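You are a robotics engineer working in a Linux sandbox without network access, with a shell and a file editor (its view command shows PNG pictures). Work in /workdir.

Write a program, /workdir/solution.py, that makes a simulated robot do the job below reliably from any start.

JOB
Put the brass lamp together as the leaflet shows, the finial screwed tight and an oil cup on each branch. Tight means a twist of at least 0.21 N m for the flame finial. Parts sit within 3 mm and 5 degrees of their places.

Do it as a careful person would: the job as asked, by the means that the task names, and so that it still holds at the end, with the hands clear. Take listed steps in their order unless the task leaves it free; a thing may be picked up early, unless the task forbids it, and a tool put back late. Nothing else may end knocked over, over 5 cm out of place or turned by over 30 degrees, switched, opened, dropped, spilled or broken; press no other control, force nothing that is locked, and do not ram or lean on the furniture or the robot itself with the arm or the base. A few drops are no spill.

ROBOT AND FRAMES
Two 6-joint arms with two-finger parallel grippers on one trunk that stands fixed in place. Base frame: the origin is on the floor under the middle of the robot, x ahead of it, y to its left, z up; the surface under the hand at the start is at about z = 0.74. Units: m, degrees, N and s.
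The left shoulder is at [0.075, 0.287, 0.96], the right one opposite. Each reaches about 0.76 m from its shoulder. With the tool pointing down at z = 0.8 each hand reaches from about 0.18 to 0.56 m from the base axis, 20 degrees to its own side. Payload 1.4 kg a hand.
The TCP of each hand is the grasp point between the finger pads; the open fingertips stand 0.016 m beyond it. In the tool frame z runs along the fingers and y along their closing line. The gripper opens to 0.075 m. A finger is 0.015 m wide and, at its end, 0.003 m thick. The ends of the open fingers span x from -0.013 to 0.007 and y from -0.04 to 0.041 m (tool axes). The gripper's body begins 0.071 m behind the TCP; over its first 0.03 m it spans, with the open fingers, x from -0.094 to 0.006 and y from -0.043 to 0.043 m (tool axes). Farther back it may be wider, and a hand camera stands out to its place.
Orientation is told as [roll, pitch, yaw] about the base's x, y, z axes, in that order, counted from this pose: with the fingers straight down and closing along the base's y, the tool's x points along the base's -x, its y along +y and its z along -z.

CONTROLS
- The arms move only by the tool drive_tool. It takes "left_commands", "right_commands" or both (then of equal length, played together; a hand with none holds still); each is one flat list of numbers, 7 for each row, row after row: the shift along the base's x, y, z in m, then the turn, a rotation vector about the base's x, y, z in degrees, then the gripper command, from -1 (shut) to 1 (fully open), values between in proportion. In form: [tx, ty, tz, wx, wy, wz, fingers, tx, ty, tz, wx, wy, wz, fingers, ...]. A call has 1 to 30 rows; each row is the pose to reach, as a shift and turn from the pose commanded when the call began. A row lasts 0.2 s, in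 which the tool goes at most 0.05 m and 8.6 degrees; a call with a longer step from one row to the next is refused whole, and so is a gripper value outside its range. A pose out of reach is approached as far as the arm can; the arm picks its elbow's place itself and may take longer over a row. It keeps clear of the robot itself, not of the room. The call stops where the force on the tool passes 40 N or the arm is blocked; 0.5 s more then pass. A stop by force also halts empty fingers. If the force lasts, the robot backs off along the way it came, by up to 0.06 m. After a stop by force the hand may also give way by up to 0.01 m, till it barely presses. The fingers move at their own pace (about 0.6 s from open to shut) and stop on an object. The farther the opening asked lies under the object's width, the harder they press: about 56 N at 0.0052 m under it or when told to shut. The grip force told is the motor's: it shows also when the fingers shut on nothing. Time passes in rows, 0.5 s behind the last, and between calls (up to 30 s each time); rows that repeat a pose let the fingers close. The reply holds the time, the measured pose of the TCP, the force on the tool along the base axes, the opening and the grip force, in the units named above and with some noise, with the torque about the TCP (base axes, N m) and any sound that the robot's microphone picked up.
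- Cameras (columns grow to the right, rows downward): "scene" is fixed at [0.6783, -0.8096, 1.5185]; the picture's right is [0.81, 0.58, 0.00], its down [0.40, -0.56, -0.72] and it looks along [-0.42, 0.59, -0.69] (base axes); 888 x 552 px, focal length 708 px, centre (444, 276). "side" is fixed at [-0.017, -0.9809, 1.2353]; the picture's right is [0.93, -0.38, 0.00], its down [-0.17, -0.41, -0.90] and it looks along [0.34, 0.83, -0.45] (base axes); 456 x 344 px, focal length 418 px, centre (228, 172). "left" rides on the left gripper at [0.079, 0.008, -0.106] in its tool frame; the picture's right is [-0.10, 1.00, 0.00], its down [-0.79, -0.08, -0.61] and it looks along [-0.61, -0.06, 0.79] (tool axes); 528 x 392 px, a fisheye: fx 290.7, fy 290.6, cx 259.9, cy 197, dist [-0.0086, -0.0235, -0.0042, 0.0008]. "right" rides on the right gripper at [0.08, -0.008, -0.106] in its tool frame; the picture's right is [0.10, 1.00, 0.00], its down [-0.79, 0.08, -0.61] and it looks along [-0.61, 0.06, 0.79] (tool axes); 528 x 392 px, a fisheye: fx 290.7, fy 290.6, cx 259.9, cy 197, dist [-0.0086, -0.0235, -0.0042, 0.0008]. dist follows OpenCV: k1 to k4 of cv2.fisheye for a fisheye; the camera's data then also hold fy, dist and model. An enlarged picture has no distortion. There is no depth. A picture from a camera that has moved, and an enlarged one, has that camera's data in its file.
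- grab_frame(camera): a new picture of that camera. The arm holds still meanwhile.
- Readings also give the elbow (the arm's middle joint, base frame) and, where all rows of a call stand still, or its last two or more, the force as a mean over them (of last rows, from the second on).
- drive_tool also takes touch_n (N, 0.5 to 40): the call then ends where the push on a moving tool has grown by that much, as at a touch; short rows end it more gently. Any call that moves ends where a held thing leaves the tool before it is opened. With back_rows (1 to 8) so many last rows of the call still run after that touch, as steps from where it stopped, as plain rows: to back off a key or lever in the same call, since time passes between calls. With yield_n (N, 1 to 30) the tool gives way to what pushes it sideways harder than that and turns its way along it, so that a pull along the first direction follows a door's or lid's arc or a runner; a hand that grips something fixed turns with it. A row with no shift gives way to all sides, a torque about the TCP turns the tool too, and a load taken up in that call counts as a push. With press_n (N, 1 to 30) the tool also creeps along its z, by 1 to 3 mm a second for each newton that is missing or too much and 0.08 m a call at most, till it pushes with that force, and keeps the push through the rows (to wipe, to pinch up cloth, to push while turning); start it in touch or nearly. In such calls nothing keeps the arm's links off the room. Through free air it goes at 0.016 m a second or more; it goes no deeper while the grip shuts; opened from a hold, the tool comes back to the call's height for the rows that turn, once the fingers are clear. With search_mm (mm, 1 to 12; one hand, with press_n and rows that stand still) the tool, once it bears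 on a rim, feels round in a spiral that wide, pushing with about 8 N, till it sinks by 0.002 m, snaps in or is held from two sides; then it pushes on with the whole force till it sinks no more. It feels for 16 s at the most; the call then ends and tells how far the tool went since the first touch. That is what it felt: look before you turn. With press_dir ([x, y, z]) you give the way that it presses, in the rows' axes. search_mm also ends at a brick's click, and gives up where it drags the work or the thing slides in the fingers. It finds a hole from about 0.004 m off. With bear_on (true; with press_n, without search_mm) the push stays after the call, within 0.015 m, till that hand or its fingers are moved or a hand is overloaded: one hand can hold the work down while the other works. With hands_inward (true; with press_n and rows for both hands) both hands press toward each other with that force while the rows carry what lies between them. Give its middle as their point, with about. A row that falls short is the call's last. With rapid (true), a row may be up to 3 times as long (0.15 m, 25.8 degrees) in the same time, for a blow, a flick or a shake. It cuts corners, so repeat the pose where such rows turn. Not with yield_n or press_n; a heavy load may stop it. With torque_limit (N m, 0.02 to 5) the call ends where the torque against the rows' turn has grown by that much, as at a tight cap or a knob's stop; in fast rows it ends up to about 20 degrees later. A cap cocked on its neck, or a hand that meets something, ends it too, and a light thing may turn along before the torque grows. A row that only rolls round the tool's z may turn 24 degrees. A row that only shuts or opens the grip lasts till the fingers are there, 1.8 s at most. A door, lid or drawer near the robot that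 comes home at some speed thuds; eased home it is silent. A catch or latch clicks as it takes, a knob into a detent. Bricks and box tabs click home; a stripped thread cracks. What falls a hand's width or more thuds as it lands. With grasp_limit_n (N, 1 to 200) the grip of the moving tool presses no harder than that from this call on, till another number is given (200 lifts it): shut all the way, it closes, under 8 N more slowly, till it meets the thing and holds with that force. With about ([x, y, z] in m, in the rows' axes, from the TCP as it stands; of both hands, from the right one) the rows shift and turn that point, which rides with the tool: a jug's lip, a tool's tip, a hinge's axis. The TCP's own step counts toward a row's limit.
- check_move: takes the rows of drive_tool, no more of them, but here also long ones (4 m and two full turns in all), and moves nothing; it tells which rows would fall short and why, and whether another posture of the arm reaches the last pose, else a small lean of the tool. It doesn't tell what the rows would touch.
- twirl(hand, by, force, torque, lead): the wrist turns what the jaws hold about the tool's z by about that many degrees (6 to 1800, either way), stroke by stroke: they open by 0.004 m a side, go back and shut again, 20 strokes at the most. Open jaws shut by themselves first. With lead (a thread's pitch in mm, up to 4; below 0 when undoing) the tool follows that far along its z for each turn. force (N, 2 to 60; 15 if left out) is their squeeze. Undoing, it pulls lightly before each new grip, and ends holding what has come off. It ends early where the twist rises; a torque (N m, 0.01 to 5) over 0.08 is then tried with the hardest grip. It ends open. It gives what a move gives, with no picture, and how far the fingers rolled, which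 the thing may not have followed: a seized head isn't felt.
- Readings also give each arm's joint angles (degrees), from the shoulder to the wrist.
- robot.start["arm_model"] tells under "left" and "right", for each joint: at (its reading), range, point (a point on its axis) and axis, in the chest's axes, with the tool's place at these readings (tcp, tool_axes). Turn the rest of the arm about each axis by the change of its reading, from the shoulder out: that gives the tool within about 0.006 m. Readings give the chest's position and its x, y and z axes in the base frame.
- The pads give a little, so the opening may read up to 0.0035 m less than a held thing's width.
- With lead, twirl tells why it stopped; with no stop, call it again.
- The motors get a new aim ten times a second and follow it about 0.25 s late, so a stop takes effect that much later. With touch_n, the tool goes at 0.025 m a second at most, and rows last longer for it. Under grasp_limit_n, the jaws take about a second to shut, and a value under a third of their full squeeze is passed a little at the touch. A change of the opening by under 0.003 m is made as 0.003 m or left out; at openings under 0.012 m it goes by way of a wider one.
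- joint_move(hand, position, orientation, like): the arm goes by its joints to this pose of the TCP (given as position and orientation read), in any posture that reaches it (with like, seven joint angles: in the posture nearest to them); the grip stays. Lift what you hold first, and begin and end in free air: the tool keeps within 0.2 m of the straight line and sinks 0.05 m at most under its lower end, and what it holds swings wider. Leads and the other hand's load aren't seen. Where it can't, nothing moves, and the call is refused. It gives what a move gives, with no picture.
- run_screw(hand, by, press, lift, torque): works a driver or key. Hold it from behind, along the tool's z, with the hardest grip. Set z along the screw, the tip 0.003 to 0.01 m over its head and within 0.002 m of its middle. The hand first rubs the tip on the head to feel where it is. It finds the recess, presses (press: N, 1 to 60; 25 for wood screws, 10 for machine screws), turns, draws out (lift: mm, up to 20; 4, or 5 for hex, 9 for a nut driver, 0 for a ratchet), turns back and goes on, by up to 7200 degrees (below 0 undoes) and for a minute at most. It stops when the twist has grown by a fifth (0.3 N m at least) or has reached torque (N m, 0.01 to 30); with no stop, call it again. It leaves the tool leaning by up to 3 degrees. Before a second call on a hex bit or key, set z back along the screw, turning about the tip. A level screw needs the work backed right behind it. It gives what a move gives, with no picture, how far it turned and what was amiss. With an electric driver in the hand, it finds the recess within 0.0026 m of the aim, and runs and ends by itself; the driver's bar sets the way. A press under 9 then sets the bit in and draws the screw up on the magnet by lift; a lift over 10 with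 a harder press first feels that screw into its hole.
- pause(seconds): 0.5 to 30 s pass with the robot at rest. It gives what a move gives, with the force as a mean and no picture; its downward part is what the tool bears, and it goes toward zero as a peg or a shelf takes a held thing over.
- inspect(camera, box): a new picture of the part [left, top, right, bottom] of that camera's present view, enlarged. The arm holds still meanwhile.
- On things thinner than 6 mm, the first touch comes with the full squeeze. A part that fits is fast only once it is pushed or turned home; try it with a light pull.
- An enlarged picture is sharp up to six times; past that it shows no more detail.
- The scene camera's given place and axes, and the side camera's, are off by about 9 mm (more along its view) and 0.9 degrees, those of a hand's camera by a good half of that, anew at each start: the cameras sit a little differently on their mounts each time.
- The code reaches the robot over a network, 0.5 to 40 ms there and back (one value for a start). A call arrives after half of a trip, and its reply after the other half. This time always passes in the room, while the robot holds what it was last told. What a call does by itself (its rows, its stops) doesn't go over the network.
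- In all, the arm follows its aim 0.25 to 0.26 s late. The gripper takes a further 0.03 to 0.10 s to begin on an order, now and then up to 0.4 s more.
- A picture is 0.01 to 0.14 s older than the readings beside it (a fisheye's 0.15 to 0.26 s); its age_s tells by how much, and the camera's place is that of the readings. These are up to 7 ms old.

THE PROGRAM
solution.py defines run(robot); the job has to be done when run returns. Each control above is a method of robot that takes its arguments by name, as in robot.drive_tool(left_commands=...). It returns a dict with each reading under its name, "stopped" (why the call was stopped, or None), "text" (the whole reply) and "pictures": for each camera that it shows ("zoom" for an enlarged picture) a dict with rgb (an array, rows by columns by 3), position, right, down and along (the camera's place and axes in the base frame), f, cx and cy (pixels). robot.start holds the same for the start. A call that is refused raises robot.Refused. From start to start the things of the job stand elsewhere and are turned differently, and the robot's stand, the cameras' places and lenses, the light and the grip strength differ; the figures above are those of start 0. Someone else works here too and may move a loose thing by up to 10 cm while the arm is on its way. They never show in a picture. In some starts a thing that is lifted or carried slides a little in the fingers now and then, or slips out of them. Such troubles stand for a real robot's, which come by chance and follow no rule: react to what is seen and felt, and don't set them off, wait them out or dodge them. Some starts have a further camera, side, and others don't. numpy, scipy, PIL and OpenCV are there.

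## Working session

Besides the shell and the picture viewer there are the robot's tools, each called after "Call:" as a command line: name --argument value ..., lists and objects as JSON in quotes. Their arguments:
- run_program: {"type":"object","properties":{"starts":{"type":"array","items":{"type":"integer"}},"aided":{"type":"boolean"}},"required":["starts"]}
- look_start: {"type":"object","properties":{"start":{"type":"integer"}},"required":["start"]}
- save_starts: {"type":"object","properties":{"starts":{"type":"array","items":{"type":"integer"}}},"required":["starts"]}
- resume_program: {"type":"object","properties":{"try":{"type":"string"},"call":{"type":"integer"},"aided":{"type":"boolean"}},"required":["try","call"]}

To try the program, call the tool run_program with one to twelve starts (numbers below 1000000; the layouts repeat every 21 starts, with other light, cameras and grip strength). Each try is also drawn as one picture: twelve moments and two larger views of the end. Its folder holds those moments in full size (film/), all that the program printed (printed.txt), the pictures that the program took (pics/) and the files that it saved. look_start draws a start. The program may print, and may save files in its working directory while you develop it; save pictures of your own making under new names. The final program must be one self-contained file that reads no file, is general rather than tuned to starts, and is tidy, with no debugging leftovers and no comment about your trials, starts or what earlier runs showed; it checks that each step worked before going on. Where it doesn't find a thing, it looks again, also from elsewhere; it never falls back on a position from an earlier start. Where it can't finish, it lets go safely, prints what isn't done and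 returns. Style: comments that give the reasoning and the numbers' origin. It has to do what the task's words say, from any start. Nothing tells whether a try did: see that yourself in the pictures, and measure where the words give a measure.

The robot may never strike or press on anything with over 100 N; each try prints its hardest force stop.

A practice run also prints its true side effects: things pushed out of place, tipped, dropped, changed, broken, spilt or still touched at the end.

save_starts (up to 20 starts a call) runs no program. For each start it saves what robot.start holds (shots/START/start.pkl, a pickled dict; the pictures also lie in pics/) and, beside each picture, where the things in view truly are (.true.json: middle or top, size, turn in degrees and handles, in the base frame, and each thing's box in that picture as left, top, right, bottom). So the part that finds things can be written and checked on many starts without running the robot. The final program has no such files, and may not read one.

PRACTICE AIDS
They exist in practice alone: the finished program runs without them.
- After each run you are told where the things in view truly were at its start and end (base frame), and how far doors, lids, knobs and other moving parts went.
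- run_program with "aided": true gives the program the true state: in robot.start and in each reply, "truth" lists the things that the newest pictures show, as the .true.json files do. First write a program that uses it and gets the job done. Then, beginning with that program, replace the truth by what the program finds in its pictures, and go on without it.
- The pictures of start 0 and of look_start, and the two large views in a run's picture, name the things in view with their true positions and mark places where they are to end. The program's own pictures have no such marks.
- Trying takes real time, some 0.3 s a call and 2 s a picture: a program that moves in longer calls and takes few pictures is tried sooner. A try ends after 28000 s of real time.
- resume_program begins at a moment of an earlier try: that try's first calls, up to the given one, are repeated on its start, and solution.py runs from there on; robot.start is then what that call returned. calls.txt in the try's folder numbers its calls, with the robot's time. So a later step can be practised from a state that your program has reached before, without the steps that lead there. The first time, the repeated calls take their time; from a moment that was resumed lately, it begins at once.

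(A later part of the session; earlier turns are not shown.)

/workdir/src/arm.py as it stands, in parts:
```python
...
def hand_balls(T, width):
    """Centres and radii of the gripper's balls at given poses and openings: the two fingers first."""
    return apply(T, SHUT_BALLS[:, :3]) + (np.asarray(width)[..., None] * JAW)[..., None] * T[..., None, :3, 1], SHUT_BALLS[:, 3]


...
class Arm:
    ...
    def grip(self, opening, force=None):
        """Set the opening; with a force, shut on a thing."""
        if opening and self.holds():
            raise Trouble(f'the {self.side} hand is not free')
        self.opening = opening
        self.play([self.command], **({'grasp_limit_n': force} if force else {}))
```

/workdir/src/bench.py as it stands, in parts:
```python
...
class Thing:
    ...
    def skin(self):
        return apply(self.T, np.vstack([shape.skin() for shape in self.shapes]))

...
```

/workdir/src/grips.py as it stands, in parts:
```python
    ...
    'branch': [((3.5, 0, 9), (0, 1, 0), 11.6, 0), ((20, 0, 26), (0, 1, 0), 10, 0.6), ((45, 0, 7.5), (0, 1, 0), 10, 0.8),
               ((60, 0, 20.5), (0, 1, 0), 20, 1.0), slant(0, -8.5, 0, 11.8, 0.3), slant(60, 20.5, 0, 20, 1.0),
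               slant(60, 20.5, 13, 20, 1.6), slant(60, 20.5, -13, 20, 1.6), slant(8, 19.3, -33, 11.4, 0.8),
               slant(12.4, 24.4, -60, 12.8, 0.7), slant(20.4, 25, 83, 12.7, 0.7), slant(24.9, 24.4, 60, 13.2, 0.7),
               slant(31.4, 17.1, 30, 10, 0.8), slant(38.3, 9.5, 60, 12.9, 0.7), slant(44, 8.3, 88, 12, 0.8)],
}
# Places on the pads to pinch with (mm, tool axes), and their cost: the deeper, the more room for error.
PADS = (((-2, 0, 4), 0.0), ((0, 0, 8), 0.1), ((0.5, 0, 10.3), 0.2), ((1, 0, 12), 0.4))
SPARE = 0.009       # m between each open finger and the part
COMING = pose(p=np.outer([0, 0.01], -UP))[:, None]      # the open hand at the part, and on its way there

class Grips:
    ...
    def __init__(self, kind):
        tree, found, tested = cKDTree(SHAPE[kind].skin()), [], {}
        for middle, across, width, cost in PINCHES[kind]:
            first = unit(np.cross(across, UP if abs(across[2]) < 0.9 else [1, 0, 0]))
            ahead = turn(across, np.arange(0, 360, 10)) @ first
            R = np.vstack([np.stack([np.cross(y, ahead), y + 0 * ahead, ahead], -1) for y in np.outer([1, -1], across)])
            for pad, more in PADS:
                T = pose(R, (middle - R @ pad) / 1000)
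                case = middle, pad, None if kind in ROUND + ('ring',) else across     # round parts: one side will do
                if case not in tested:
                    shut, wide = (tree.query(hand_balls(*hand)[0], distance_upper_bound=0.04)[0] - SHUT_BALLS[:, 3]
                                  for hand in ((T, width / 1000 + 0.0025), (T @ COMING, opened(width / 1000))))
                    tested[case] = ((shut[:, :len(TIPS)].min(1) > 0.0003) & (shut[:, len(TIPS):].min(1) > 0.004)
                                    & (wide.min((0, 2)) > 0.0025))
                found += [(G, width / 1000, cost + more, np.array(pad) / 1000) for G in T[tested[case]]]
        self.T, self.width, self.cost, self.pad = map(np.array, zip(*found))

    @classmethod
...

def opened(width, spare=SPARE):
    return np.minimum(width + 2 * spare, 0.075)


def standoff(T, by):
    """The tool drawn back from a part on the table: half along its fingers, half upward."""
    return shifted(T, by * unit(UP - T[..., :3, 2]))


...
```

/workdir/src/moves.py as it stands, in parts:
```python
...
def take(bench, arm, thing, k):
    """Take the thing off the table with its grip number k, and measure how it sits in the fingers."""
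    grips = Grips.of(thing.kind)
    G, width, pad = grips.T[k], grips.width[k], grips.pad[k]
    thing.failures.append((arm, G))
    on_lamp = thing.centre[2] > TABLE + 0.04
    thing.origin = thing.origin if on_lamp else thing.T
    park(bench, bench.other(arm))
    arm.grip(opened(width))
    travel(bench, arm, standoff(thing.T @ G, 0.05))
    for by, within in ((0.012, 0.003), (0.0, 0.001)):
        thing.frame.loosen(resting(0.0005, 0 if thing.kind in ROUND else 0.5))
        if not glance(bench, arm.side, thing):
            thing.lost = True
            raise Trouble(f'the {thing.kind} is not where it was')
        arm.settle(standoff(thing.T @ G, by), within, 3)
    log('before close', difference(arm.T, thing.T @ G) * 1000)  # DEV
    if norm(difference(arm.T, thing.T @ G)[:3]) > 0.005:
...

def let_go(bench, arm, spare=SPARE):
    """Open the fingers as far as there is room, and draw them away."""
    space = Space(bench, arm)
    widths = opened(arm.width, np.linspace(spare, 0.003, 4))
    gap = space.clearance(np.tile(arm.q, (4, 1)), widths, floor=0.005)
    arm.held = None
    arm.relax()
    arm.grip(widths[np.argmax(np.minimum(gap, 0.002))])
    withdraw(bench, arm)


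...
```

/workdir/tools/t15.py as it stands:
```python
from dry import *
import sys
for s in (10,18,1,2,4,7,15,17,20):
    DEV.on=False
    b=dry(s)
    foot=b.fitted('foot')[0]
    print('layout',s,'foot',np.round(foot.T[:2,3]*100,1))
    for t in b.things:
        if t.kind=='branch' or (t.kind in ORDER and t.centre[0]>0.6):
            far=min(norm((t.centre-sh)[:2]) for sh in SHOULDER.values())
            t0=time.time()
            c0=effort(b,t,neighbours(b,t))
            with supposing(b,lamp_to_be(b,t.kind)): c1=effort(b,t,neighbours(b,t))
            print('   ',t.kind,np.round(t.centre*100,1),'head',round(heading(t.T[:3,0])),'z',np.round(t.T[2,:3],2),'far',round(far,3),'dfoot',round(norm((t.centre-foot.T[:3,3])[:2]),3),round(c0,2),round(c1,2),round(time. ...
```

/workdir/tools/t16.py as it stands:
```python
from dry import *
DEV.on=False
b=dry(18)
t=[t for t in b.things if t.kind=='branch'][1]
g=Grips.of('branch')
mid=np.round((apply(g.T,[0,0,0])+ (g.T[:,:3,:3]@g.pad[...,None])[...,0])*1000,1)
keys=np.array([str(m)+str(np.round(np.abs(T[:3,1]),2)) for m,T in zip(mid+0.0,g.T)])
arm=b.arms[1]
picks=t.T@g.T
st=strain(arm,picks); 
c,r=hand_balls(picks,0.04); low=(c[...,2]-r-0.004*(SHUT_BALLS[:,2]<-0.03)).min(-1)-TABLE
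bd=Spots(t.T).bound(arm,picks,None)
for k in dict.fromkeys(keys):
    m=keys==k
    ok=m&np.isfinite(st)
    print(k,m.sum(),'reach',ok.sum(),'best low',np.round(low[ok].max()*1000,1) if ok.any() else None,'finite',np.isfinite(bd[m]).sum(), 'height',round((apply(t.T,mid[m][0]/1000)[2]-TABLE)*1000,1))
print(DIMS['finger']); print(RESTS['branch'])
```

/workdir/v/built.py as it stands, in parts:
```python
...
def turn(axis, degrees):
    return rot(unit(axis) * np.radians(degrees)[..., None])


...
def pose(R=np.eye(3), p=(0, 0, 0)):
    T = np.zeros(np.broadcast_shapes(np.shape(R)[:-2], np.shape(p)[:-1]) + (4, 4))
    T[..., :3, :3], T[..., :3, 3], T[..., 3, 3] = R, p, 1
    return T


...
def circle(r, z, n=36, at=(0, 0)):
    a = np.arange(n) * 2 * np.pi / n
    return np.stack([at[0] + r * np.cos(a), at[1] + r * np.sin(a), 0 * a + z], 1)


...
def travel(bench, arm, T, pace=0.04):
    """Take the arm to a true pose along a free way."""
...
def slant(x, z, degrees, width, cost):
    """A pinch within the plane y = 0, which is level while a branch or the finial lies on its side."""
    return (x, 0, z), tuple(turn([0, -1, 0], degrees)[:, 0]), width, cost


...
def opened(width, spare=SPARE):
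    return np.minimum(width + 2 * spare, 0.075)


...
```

View /workdir/v/p.png

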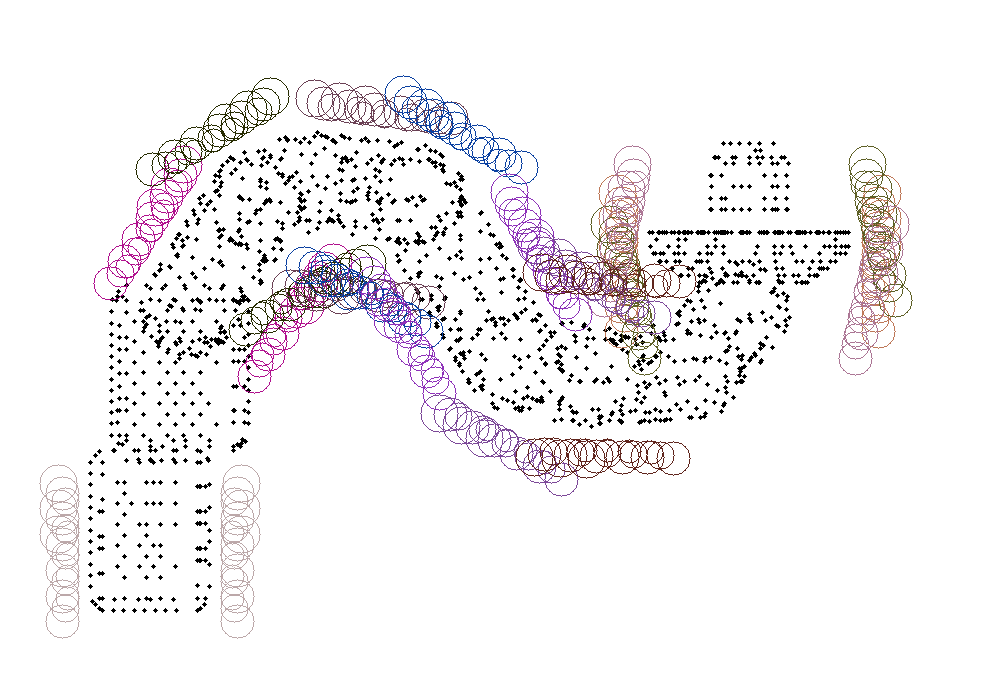

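```bash
cd /workdir; ls runs/028_start73/ | head -30; for s in 73 74 75 76 77 78 79 80 81 82 83 84; do awk -v s=$s '/ (PLAN|RELAY) /{k=$3} / closed /{c=$3" "$4} /in hand|not in the fingers|missed the/{ if(k=="branch") print s,$1,c,"|",$0}' runs/028_start$s/log.txt; done | cut -c1-120 | awk '{print}' | head -90
```

```text
bend.txt
calls.txt
ckpt_111.pkl
ckpt_1252.pkl
ckpt_1298.pkl
ckpt_1364.pkl
ckpt_141.pkl
ckpt_1411.pkl
ckpt_1457.pkl
ckpt_1473.pkl
ckpt_1536.pkl
ckpt_214.pkl
ckpt_280.pkl
ckpt_351.pkl
ckpt_408.pkl
ckpt_455.pkl
ckpt_505.pkl
ckpt_520.pkl
ckpt_570.pkl
ckpt_614.pkl
ckpt_64.pkl
ckpt_652.pkl
ckpt_670.pkl
ckpt_716.pkl
ckpt_731.pkl
ckpt_755.pkl
ckpt_814.pkl
ckpt_84.pkl
ckpt_855.pkl
ckpt_900.pkl
73 124 15.1 18.32 |  124 in hand 15.1 [ 2.7  5.4  7.  -1.2 -1.   6.2]
73 424 9.3 10.0 |  424 in hand 9.3 [ 1.1 -0.4 -0.   1.   0.5 -2.3]
73 474 15.1 18.32 |  474 in hand 15.1 [ 8.1 12.1  6.4 -5.6  1.  12. ]
73 537 18.3 19.84 |  537 in hand 18.3 [-0.5  0.1 -0.9  0.3 -0.7  0.1]
73 590 15.4 18.32 |  590 TROUBLE the branch is not in the fingers as it should be
73 633 14.5 15.28 |  633 in hand 14.5 [ 0.7  2.8 -0.4  0.5  3.9 -5.9]
73 687 12.5 23.5 |  687 in hand 12.5 [-2.7  4.5  1.7  4.1  3.8  1.6]
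74 328 18.3 19.84 |  328 in hand 18.3 [ 0.3  0.1 -0.6 -0.2 -0.3 -0.2]
74 375 18.3 19.84 |  375 in hand 18.3 [ 0.1 -0.2  0.4  0.6  0.3  0. ]
74 439 11.0 11.8 |  439 in hand 11.0 [-0.6  0.4 -0.9 -0.2 -0.8 -0.2]
74 470 13.0 23.5 |  470 in hand 13.0 [-2.   5.  -2.5 -1.1  1.7  4.2]
74 535 15.2 18.32 |  535 in hand 15.2 [-0.4  0.5  0.5 -2.3 -0.6 -1.8]
74 590 12.5 23.5 |  590 in hand 12.3 [-2.2  4.2  2.1  4.3  2.5  0.6]
75 109 8.8 23.5 |  109 in hand 8.8 [ 3.5  4.8  1.8  2.1  2.1 -0.5]
75 438 11.2 11.6 |  438 in hand 11.2 [ 0.   0.1 -0.2  0.2  0.7  0.3]
75 486 18.4 19.84 |  486 in hand 18.4 [ 0.5  0.4  0.6  0.6 -0.3  0.3]
75 552 15.1 19.84 |  552 TROUBLE the branch is not in the fingers as it should be
75 620 12.8 23.5 |  620 in hand 12.8 [-2.9  5.1  2.  -1.3  1.5  1.8]
75 670 18.4 19.84 |  670 in hand 18.4 [-0.1  0.1  0.3 -0.5 -0.8 -0.3]
75 762 13.0 23.5 |  762 in hand 12.6 [-2.1  3.5  2.4  4.7  3.8 -0.7]
76 460 9.3 10.0 |  460 in hand 9.3 [ 0.7 -0.4  0.4  1.6 -0.2 -2.3]
76 512 12.9 23.5 |  512 in hand 12.9 [-2.9  5.7 -0.5 -0.5  1.3  5. ]
76 630 18.6 20.0 |  630 in hand 18.6 [ 0.1  0.4  0.3  0.   0.  -0. ]
76 690 8.7 23.5 |  690 in hand 8.7 [ 4.3 -6.1  1.5  3.1  0.7  1.3]
76 724 15.6 18.32 |  724 in hand 15.6 [-3.1 -7.7  3.7  6.1 -0.1  6.4]
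77 332 18.4 19.84 |  332 in hand 18.4 [ 0.9  0.4 -0.3  0.2 -1.   0.5]
77 443 18.4 19.84 |  443 in hand 18.4 [ 0.6 -0.  -0.7  0.1  1.2 -0.2]
77 493 18.4 19.84 |  493 in hand 18.4 [-1.  -0.1 -0.6 -0.1 -0.6 -0.6]
77 544 8.7 23.5 |  544 TROUBLE the branch is not in the fingers as it should be
77 607 12.9 23.5 |  607 in hand 12.4 [-2.   4.5  1.4  2.8  4.   0.2]
78 247 18.4 19.84 |  247 in hand 18.4 [-2.8  0.3 -0.3 -0.2  0.1  0.3]
78 281 15.6 18.32 |  281 in hand 15.6 [-3.  -4.4  1.6 -0.8  0.6  0.4]
78 574 12.8 23.5 |  574 in hand 12.8 [ -6.8  -9.    3.7  -3.1   2.2 -16.8]
78 625 18.4 19.84 |  625 in hand 18.4 [-1.3  0.3  1.7  0.3 -1.5 -0.8]
78 693 12.8 23.5 |  693 in hand 12.8 [-2.7  6.   0.8  1.3  1.   5.2]
78 729 18.4 19.84 |  729 in hand 18.4 [-1.3 -0.3  2.   1.3 -0.3 -1.1]
78 805 11.2 15.28 |  805 TROUBLE the branch is not in the fingers as it should be
78 849 13.2 23.5 |  849 in hand 13.2 [-4.5  7.4  1.4 -0.3 -0.1  8.4]
78 907 18.4 19.84 |  907 in hand 18.4 [ 0.6  0.3  3.1  0.1  1.  -0.5]
78 1135 15.2 19.84 | 1135 TROUBLE the branch is not in the fingers as it should be
78 1194 18.4 19.84 | 1194 in hand 18.4 [ 1.5  0.5  0.4  0.2  1.  -0. ]
79 359 18.3 19.84 |  359 in hand 18.3 [ 0.1  0.2 -0.  -0.1 -1.4 -0.2]
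79 409 8.4 23.5 |  409 TROUBLE the fingers missed the branch
79 436 14.7 23.5 |  436 in hand 13.4 [ -3.1  -3.1  -2.1  -2.7 -13.9  -1.3]
79 471 18.3 19.84 |  471 in hand 18.3 [ 2.1  0.2 -0.   0.1  0.7 -0.1]
79 535 18.3 19.84 |  535 in hand 18.3 [-0.2 -0.1 -0.2  0.2  1.4 -0.6]
79 590 15.2 18.32 |  590 in hand 15.2 [-0.8  3.4  4.8 -0.3 -0.2  1.1]
79 628 12.5 23.5 |  628 in hand 12.5 [-3.3  5.9  4.1  9.4  4.1  5.9]
80 418 18.9 20.0 |  418 in hand 18.9 [-2.5 -1.4 -1.1  0.9 -2.   1.3]
80 483 13.3 23.5 |  483 in hand 12.9 [-1.4  4.6  1.1  5.2  3.5  1.7]
80 579 12.6 23.5 |  579 in hand 12.6 [-2.7  5.1  2.8  7.1  5.3  3.2]
80 626 8.9 23.5 |  626 in hand 8.9 [ 6.  -4.9  1.1  1.7  1.1  0.1]
80 692 18.1 19.84 |  692 in hand 18.1 [ 0.7 -0.2  0.7  0.1 -0.4 -0.6]
81 135 9.0 10.0 |  135 in hand 9.0 [ 0.7  0.1  0.2  0.9  0.3 -0.6]
81 201 8.6 23.5 |  201 in hand 8.6 [ 0.8  7.   1.1 -1.6  0.6  6.1]
81 507 9.2 10.0 |  507 in hand 9.2 [-0.3  0.2 -1.4  0.3  0.9 -0.9]
81 552 13.0 23.5 |  552 in hand 12.8 [-1.8  5.7 -1.1  0.7  1.8  5.5]
81 646 8.6 23.5 |  646 in hand 8.6 [ 2.2  6.4  1.2 -0.2  1.5  2.4]
81 678 13.2 23.5 |  678 in hand 13.0 [-1.9  4.8 -0.3  0.2  0.9  1.3]
82 445 9.2 10.0 |  445 in hand 9.2 [-0.2  0.2  0.4  0.6  1.1  0. ]
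82 501 11.0 11.8 |  501 in hand 11.0 [-0.2  0.3 -0.1  1.  -0.2  0.4]
82 540 12.6 23.5 |  540 in hand 12.4 [-3.1  5.   5.1 18.8  8.7  4.7]
82 573 18.4 19.84 |  573 in hand 18.4 [ 0.6  0.  -1.7 -0.1  0.2 -0.6]
82 674 11.2 11.8 |  674 in hand 11.2 [-0.9  0.1 -0.5  1.2  0.3 -0.4]
82 730 13.4 23.5 |  730 in hand 12.4 [-2.4  4.3  4.3 17.8  8.9  2.5]
82 795 11.2 11.8 |  795 in hand 11.2 [-0.4  0.1 -0.2  0.2  1.8  0.4]
82 850 8.6 23.5 |  850 in hand 8.6 [ 3.9 -0.3  0.9  1.4  2.  -4.3]
82 982 18.2 19.84 |  982 in hand 18.2 [ 1.   0.2 -0.5 -0.4 -0.5 -0.2]
83 449 18.7 20.0 |  449 in hand 18.7 [-0.6 -0.1 -2.3 -0.2 -0.7 -0.3]
83 498 11.2 11.6 |  498 in hand 11.2 [ 0.2  0.1 -0.6  0.6 -0.2  0. ]
83 531 9.3 10.0 |  531 in hand 9.3 [-0.6 -0.4 -0.3  0.9 -1.1 -0.8]
83 573 18.1 19.84 |  573 in hand 18.1 [ 1.5 -0.1 -0.5  0.5  0.4 -0.3]
83 633 18.3 19.84 |  633 in hand 18.3 [-0.2  0.1 -1.4  0.2 -0.6 -0.5]
83 681 8.7 23.5 |  681 in hand 8.7 [ 3.6 -5.6  0.9  4.3  0.9 -1.2]
83 733 18.1 19.84 |  733 in hand 18.1 [-0.   0.4 -0.  -1.1  0.5 -0.3]
84 369 9.4 10.0 |  369 in hand 9.4 [-0.1 -0.1  0.6 -0.2  0.4  0.4]
84 405 9.4 10.0 |  405 in hand 9.4 [ 0.3  0.  -1.5  0.1  0.5  0.5]
84 447 18.4 19.84 |  447 in hand 18.4 [ 0.9 -0.  -0.   0.   0.6  0.1]
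84 513 15.1 18.32 |  513 in hand 15.1 [-6.9 -9.4  5.9  7.1 -1.3  7.4]
84 579 15.5 18.32 |  579 in hand 15.5 [-1.   0.  -0.3  0.9 -1.5 -0.7]
```

```bash
cd /workdir/tools; cat > t17.py <<'E'
from dry import *
kind='branch'
tree=cKDTree(SHAPE[kind].skin())
im=np.full((800,1100,3),255,np.uint8)
P=lambda x,z:(int((x+20)*10),int((48-z)*10))
for x,y,z in SHAPE['branch'].skin()*1000: cv2.circle(im,P(x,z),2,(0,0,0),-1)
C=[slant(60,20.5,0,20,1),slant(60,21,-13,20,1),slant(56,12.5,-35,14,1),slant(57,14,-25,17,1),slant(32,16.3,33,11.5,1),slant(32.3,16.2,-24,57.5,1),slant(12.3,6.7,53,57,1),slant(56,16.7,78,28.5,1),slant(48,18,41,40,1)]
for middle, across, width, cost in C:
    print(middle,round(np.degrees(np.arctan2(across[2],across[0]))),width)
    Rs=[]
    for first in ([0,1.,0],[0,-1.,0]):
      for sy in (1,-1):
        y=sy*np.array(across); R0=np.stack([np.cross(y,first),y,first],-1)
        Rs+=[R0@turn([0,-1,0],t) for t in (0,10,20,30,40)]
    R=np.array(Rs)[:10]
    for pad, more in PADS[2:]:
        T = pose(R, (middle - R @ pad) / 1000)
        shut=tree.query(hand_balls(T, width / 1000 + 0.0025)[0], distance_upper_bound=0.04)[0] - SHUT_BALLS[:, 3]
        wide=np.array([(tree.query(hand_balls(T @ COMING, opened(width / 1000,sp))[0], distance_upper_bound=0.04)[0] - SHUT_BALLS[:, 3]).min((0,2)) for sp in (0.009,0.007,0.005,0.0035)])
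        print('    shut',np.round(shut[:, :len(TIPS)].min(1)*1000,1),'open',np.round(wide.max(0)*1000,1),wide.argmax(0))
    c,r=hand_balls(T[[1,6]],width/1000+0.0025); col=tuple(int(v) for v in np.random.randint(0,230,3))
    for (x,yy,z),rr in zip(np.vstack(c)*1000,np.tile(r,2)*1000):
        if abs(yy)<3: cv2.circle(im,P(x,z),int(rr*10),col,1)
cv2.imwrite('../v/p.png',im)
E
OMP_NUM_THREADS=1 python3 t17.py
```

```text
(60, 0, 20.5) 0 20
    shut [-1.2 -1.4 -0.2  0.5  1.   1.2  1.3  1.4  0.8 -0.7] open [-1.  -0.5 -0.5 -0.1  0.3  2.4  2.2  1.6  0.8 -0.7] [3 2 3 3 3 3 3 3 3 3]
    shut [-1.2 -0.7  0.5  1.3  1.3  1.2  1.1  1.1  1.2  0.2] open [-0.7 -0.5  0.1  0.9  1.2  3.   2.7  2.3  1.4  0.1] [0 3 3 3 3 3 3 3 3 3]
(60, 0, 21) -13 20
    shut [-0.5  1.4  1.4  1.4  1.4  1.3  1.3  1.2  1.2  1.2] open [-0.1  1.6  2.9  3.6  4.   5.   4.8  4.2  3.7  2.4] [1 2 2 2 2 2 2 2 2 2]
    shut [0.5 1.2 1.2 1.2 1.3 1.2 1.3 1.4 1.4 1.4] open [1.  2.4 3.7 4.4 4.8 4.9 4.9 4.8 4.  2.9] [2 2 2 2 2 2 2 2 2 3]
(56, 0, 12.5) -35 14
    shut [-1.2 -1.3 -0.9 -0.9 -0.5 -1.2 -1.2 -0.9 -1.  -1.2] open [-1.2 -0.4  0.1  0.1  0.8  2.2  2.2  1.7  1.1  0.1] [3 1 2 2 1 1 1 2 2 2]
    shut [-0.9 -1.1 -1.5 -1.1 -1.  -0.8 -1.  -1.  -0.7 -0.7] open [-0.7 -0.1  0.3  1.   1.2  2.8  2.4  2.1  1.7  0.5] [1 2 2 1 2 1 1 1 2 2]
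(57, 0, 14) -25 17
    shut [-1.4 -0.6 -0.7 -0.8 -0.4  0.2  0.4  0.2 -0.1 -1.3] open [-1.2 -0.6 -0.3 -0.2  0.4  2.   2.1  1.2  0.6 -0.4] [1 1 2 2 2 2 2 2 2 2]
    shut [-0.6 -0.7 -0.4 -0.1  0.1  0.2  0.1  0.3  0.2 -0.6] open [-0.6 -0.4 -0.   0.7  0.7  2.5  2.2  1.9  1.3  0.4] [1 2 2 2 2 2 2 2 2 2]
(32, 0, 16.3) 33 11.5
    shut [-1.   0.1  0.6  1.   1.  -0.4  1.   1.9  1.9  1.3] open [0.9 2.1 3.  3.4 3.3 0.7 2.7 3.3 3.3 2.1] [1 2 2 2 2 3 2 3 3 2]
    shut [-0.1  0.5  1.1  1.4  1.7  0.6  1.5  1.8  1.9  1.6] open [1.2 2.6 3.4 3.7 3.6 1.6 3.4 3.6 3.8 2.5] [2 2 2 2 2 2 2 3 3 2]
(32.3, 0, 16.2) -24 57.5
    shut [-0.   0.7  0.7  0.7  0.4 -0.2  0.3  0.2  0.3  0.3] open [5.7 6.1 7.2 7.7 7.5 7.1 7.2 7.4 7.4 6.4] [0 0 0 0 0 0 0 0 0 0]
    shut [0.1 0.8 1.1 0.9 0.7 0.3 0.2 0.6 0.1 0.3] open [5.6 6.5 7.6 7.9 7.7 7.2 7.4 7.5 7.5 6.5] [0 0 0 0 0 0 0 0 0 0]
(12.3, 0, 6.7) 53 57
    shut [1.3 1.3 1.4 1.4 1.4 1.3 1.3 1.4 1.3 1.3] open [5.7 8.7 9.  9.  9.  9.  9.  9.  9.  8.7] [0 0 0 0 0 0 0 0 0 0]
    shut [1.3 1.3 1.3 1.3 1.3 1.3 1.3 1.3 1.3 1.3] open [6.3 9.  9.  9.  9.  9.  9.  9.  9.  9. ] [0 0 0 0 0 0 0 0 0 0]
(56, 0, 16.7) 78 28.5
    shut [ 0.6  0.5  0.4  0.2  0.1 -0.8 -0.5 -0.2 -0.5  0. ] open [7.8 7.8 7.6 7.2 6.9 6.7 6.8 6.7 6.9 6.8] [0 0 0 0 0 0 0 0 0 0]
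    shut [ 0.3  0.3  0.5  0.5  0.1 -0.3 -0.5 -0.3  0.  -0. ] open [7.9 7.9 7.8 7.6 7.2 6.7 6.7 6.9 6.9 7.1] [0 0 0 0 0 0 0 0 0 0]
(48, 0, 18) 41 40
    shut [1.7 1.7 1.7 1.8 1.8 1.7 1.6 1.6 1.6 1.6] open [9.3 9.4 8.5 7.4 6.5 5.4 7.  7.3 8.5 9.3] [0 0 0 1 1 2 1 1 0 0]
    shut [1.6 1.6 1.6 1.7 1.6 1.6 1.7 1.6 1.6 1.5] open [9.3 9.3 9.  7.6 6.8 5.4 7.3 8.  9.  9.3] [0 0 0 0 1 2 1 0 0 0]
```

View /workdir/v/p.png

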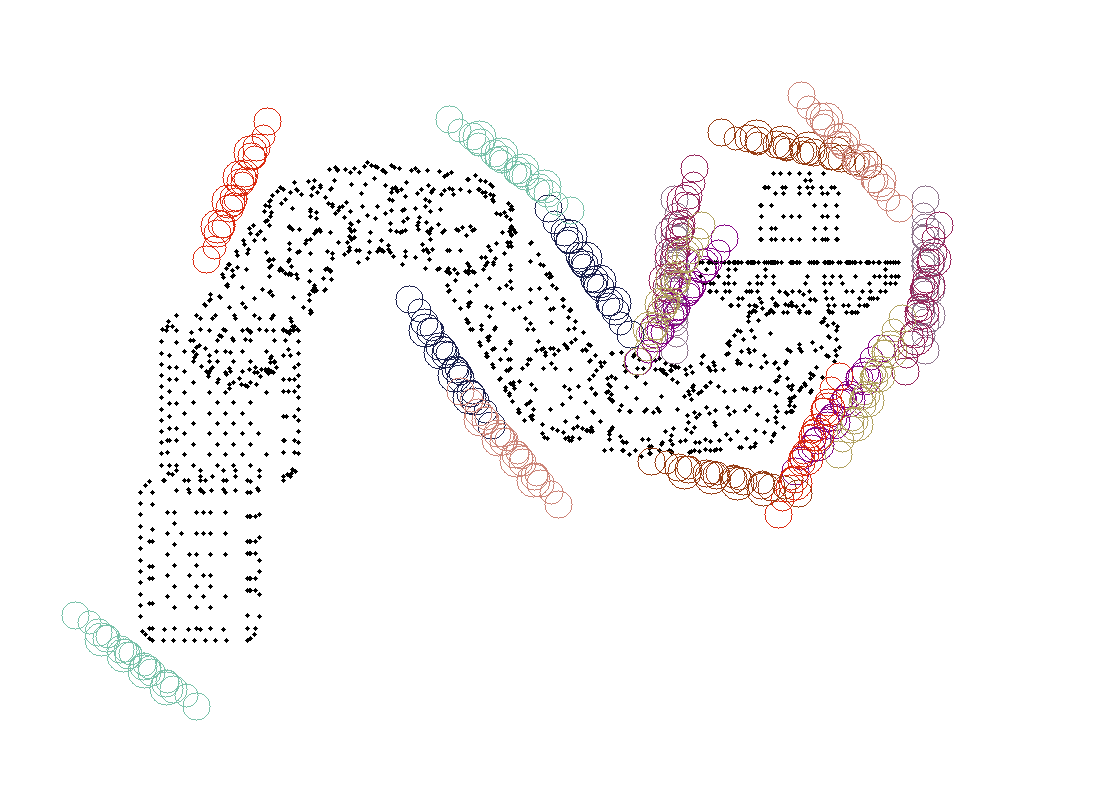

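```bash
cd /workdir; tools/ed <<'E'
sub('grips.py',
("""               ((60, 0, 20.5), (0, 1, 0), 20, 1.0), slant(0, -8.5, 0, 11.8, 0.3), slant(60, 20.5, 0, 20, 1.0),
               slant(60, 20.5, 13, 20, 1.6), slant(60, 20.5, -13, 20, 1.6), slant(8, 19.3, -33, 11.4, 0.8),
               slant(12.4, 24.4, -60, 12.8, 0.7), slant(20.4, 25, 83, 12.7, 0.7), slant(24.9, 24.4, 60, 13.2, 0.7),
               slant(31.4, 17.1, 30, 10, 0.8), slant(38.3, 9.5, 60, 12.9, 0.7), slant(44, 8.3, 88, 12, 0.8)],
""","""               ((60, 0, 20.5), (0, 1, 0), 20, 1.0), slant(0, -8.5, 0, 11.8, 0.3), slant(60, 22.5, 0, 20, 0.8),
               slant(60, 22, -13, 20, 1.0), slant(32, 16.3, 33, 11.5, 0.8), slant(32.3, 16.2, -24, 58.5, 1.2),
               slant(12.3, 6.7, 53, 57, 1.0), slant(56.5, 16.7, 82, 30, 1.2)],
"""),
("""SPARE = 0.009       # m between each open finger and the part
""","""SPARES = np.array([0.009, 0.007, 0.005, 0.0035])    # m between each open finger and the part: the most that fits
"""),
("""                    shut, wide = (tree.query(hand_balls(*hand)[0], distance_upper_bound=0.04)[0] - SHUT_BALLS[:, 3]
                                  for hand in ((T, width / 1000 + 0.0025), (T @ COMING, opened(width / 1000))))
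                    tested[case] = ((shut[:, :len(TIPS)].min(1) > 0.0003) & (shut[:, len(TIPS):].min(1) > 0.004)
                                    & (wide.min((0, 2)) > 0.0025))
                found += [(G, width / 1000, cost + more, np.array(pad) / 1000) for G in T[tested[case]]]
        self.T, self.width, self.cost, self.pad = map(np.array, zip(*found))
""","""                    shut = gaps(T, width / 1000 + 0.0025)
                    fits = np.flatnonzero((shut[:, :len(TIPS)].min(1) > 0.0003) & (shut[:, len(TIPS):].min(1) > 0.004))
                    openings = opened(width / 1000, SPARES[:4 if kind == 'branch' else 1])
                    room = np.minimum([gaps(T[fits] @ COMING, opening).min((0, 2)) for opening in openings], 0.004)
                    tested[case] = [row for row in zip(fits, openings[room.argmax(0)], room.max(0)) if row[2] > 0.0022]
                found += [(T[k], width / 1000, opening, cost + more + 200 * (0.004 - room), np.array(pad) / 1000)
                          for k, opening, room in tested[case]]
        self.T, self.width, self.opening, self.cost, self.pad = map(np.array, zip(*found))
"""),
("""        tree, found, tested = cKDTree(SHAPE[kind].skin()), [], {}
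""","""        tree, found, tested = cKDTree(SHAPE[kind].skin()), [], {}

        def gaps(T, width):
            return tree.query(hand_balls(T, width)[0], distance_upper_bound=0.04)[0] - SHUT_BALLS[:, 3]

"""),
("def opened(width, spare=SPARE):","def opened(width, spare=SPARES[0]):"))
sub('moves.py',("    arm.grip(opened(width))\n    travel(bench, arm, standoff(thing.T @ G, 0.05))","    arm.grip(grips.opening[k])\n    travel(bench, arm, standoff(thing.T @ G, 0.05))"),
("def let_go(bench, arm, spare=SPARE):","def let_go(bench, arm, spare=SPARES[0]):"))
E
grep -n "SPARE\b" src/*.py; cd tools; OMP_NUM_THREADS=1 python3 t16.py | head -12;  OMP_NUM_THREADS=1 python3 t15.py | grep -v "cup\|dish\|slim\|stout\|bowl\|ring"
```

```text
[3.5 0.  9. ][0. 1. 0.] 249 reach 25 best low -44.5 finite 0 height 6.3
[20.  0. 26.][0. 1. 0.] 232 reach 27 best low -44.6 finite 0 height 7.3
[45.   0.   7.5][0. 1. 0.] 193 reach 30 best low -42.3 finite 0 height 8.8
[60.   0.  20.5][0. 1. 0.] 251 reach 30 best low -41.4 finite 0 height 9.7
[ 0.   0.  -8.5][1. 0. 0.] 82 reach 10 best low -0.7 finite 0 height 6.1
[60.   0.  22.5][1. 0. 0.] 90 reach 5 best low 3.3 finite 4 height 9.7
[60.  0. 22.][1.  0.  0.2] 150 reach 11 best low 3.3 finite 6 height 9.7
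[32.   0.  16.3][0.8 0.  0.5] 34 reach 7 best low 1.9 finite 3 height 8.0
[32.3  0.  16.2][0.9 0.  0.4] 81 reach 14 best low 1.7 finite 3 height 8.0
[12.3  0.   6.7][0.6 0.  0.8] 193 reach 36 best low 1.9 finite 5 height 6.8
[56.5  0.  16.7][0.1 0.  1. ] 222 reach 30 best low 4.0 finite 9 height 9.5
[(16.0, 4.79, -4.66, 0.0, 1.8, 1.8), (14.4, 6.33, -6.33, -0.24, 2.72, 2.31), (-12.92, 6.59, -30.9, 0.69, 6.58, 4.0), (-35.0, 6.9, -52.97, 1.97, 14.29, 6.0), (-56.0, 8.22, -85.0, 2.88, 20.8, 10.0)]
layout 10 foot [49.9 -4.4]
    branch [63.7 -1.8 74.8] head -39 z [0.1 1.  0. ] far 0.643 dfoot 0.141 2.92 inf 2.2
    branch [37.2 -1.4 74.8] head -77 z [0.1 1.  0. ] far 0.423 dfoot 0.131 1.72 2.08 0.1
    branch [ 61.4 -26.8  76.6] head 161 z [0.1 0.  1. ] far 0.555 dfoot 0.252 0.36 0.36 0.1
    branch [ 60.8 -39.8  74.8] head 65 z [0.1 1.  0. ] far 0.557 dfoot 0.37 2.12 2.12 0.0
layout 18 foot [49.7  4.6]
    branch [ 57.7 -10.1  75.2] head 8 z [-0.4  0.   0.9] far 0.554 dfoot 0.167 1.32 1.32 0.1
    branch [ 59.4 -31.6  74.8] head 57 z [0.1 1.  0. ] far 0.535 dfoot 0.375 2.06 2.06 0.1
    branch [ 74.3 -14.4  75.2] head -31 z [-0.4  0.   0.9] far 0.7 dfoot 0.311 inf inf 0.0
    branch [72.8 -4.6 74.8] head 98 z [0.1 1.  0. ] far 0.715 dfoot 0.249 inf inf 0.0
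layout 1 foot [50.1  3.8]
    branch [39.3 20.7 74.8] head -4 z [0.1 1.  0. ] far 0.346 dfoot 0.2 1.74 1.89 0.1
    branch [ 41.9 -26.3  74.8] head -1 z [0.1 1.  0. ] far 0.361 dfoot 0.312 1.69 1.69 0.0
    branch [ 51.3 -17.1  76.6] head 10 z [0.1 0.  1. ] far 0.471 dfoot 0.209 0.25 0.25 0.1
    branch [ 43.2 -18.4  74.8] head -159 z [0.1 1.  0. ] far 0.39 dfoot 0.232 1.77 1.77 0.1
    finial [ 70.  -18.4  74.9] head -1 z [ 0.   1.  -0.2] far 0.65 dfoot 0.298 inf inf 1.9
layout 2 foot [45.  9.]
    branch [ 33.7 -27.6  74.8] head 28 z [0.1 1.  0. ] far 0.278 dfoot 0.384 1.72 1.72 0.1
    branch [ 43.9 -25.2  74.8] head -2 z [0.1 1.  0. ] far 0.382 dfoot 0.343 1.68 1.68 0.1
    branch [34.4  7.3 74.8] head -93 z [0.1 1.  0. ] far 0.363 dfoot 0.108 2.02 2.46 0.1
    branch [38.9 -9.5 74.8] head 131 z [0.1 1.  0. ] far 0.387 dfoot 0.195 1.79 1.84 0.1
    finial [64.  13.9 74.9] head 178 z [ 0.   1.  -0.2] far 0.602 dfoot 0.196 1.66 1.66 0.1
layout 4 foot [48.5  4.2]
    branch [ 41.6 -27.8  74.8] head 111 z [0.1 1.  0. ] far 0.357 dfoot 0.327 1.76 1.76 0.0
    branch [ 63.  -12.8  76.6] head -126 z [0.1 0.  1. ] far 0.595 dfoot 0.223 1.0 1.0 0.1
    branch [ 39.1 -10.8  74.8] head -125 z [0.1 1.  0. ] far 0.382 dfoot 0.178 1.78 1.78 0.1
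    branch [72.5 -0.7 74.8] head -59 z [0.1 1.  0. ] far 0.726 dfoot 0.244 inf inf 0.0
    finial [69.1 20.1 74.9] head 95 z [ 0.   1.  -0.2] far 0.639 dfoot 0.26 0.63 0.63 0.1
layout 7 foot [45.1  4.6]
    branch [34.8 17.5 74.8] head -3 z [0.1 1.  0. ] far 0.314 dfoot 0.165 1.71 2.09 0.1
    branch [ 31.8 -19.7  74.8] head -96 z [0.1 1.  0. ] far 0.277 dfoot 0.277 1.67 1.67 0.1
    branch [72.5 -7.2 74.8] head -168 z [0.1 1.  0. ] far 0.703 dfoot 0.298 inf inf 0.0
    branch [ 40.6 -28.9  74.8] head 101 z [0.1 1.  0. ] far 0.347 dfoot 0.338 1.75 1.75 0.1
layout 15 foot [45.  9.]
    branch [ 63.  -16.2  74.8] head 67 z [0.1 1.  0. ] far 0.587 dfoot 0.31 2.25 2.25 0.0
    branch [43.4 -8.5 74.8] head 75 z [0.1 1.  0. ] far 0.432 dfoot 0.176 2.88 2.88 0.1
    branch [59.3 10.4 74.8] head -176 z [0.1 1.  0. ] far 0.568 dfoot 0.144 2.12 2.51 0.1
    branch [69.   2.2 74.8] head -122 z [0.1 1.  0. ] far 0.688 dfoot 0.249 inf inf 0.0
layout 17 foot [52.6  0.9]
    branch [ 40.2 -14.1  74.8] head 87 z [0.1 1.  0. ] far 0.378 dfoot 0.194 1.77 1.97 0.1
    branch [ 48.  -15.1  75.2] head -85 z [-0.4  0.   0.9] far 0.446 dfoot 0.166 0.37 0.41 0.1
    branch [68.7 -0.4 74.8] head 72 z [0.1 1.  0. ] far 0.694 dfoot 0.162 inf inf 0.0
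    branch [ 46.4 -28.3  74.8] head -1 z [0.1 1.  0. ] far 0.404 dfoot 0.299 1.73 1.73 0.1
layout 20 foot [47.8 -5.2]
    branch [ 38.6 -38.7  74.8] head -131 z [0.1 1.  0. ] far 0.338 dfoot 0.348 1.71 1.71 0.0
    branch [ 73.4 -20.7  74.8] head 163 z [0.1 1.  0. ] far 0.68 dfoot 0.299 inf inf 0.0
    branch [ 53.5 -29.3  76.7] head -11 z [0.1 0.  1. ] far 0.475 dfoot 0.248 0.92 0.92 0.1
    branch [ 41.  -53.2  74.8] head 43 z [0.1 1.  0. ] far 0.419 dfoot 0.484 1.81 1.81 0.0
```

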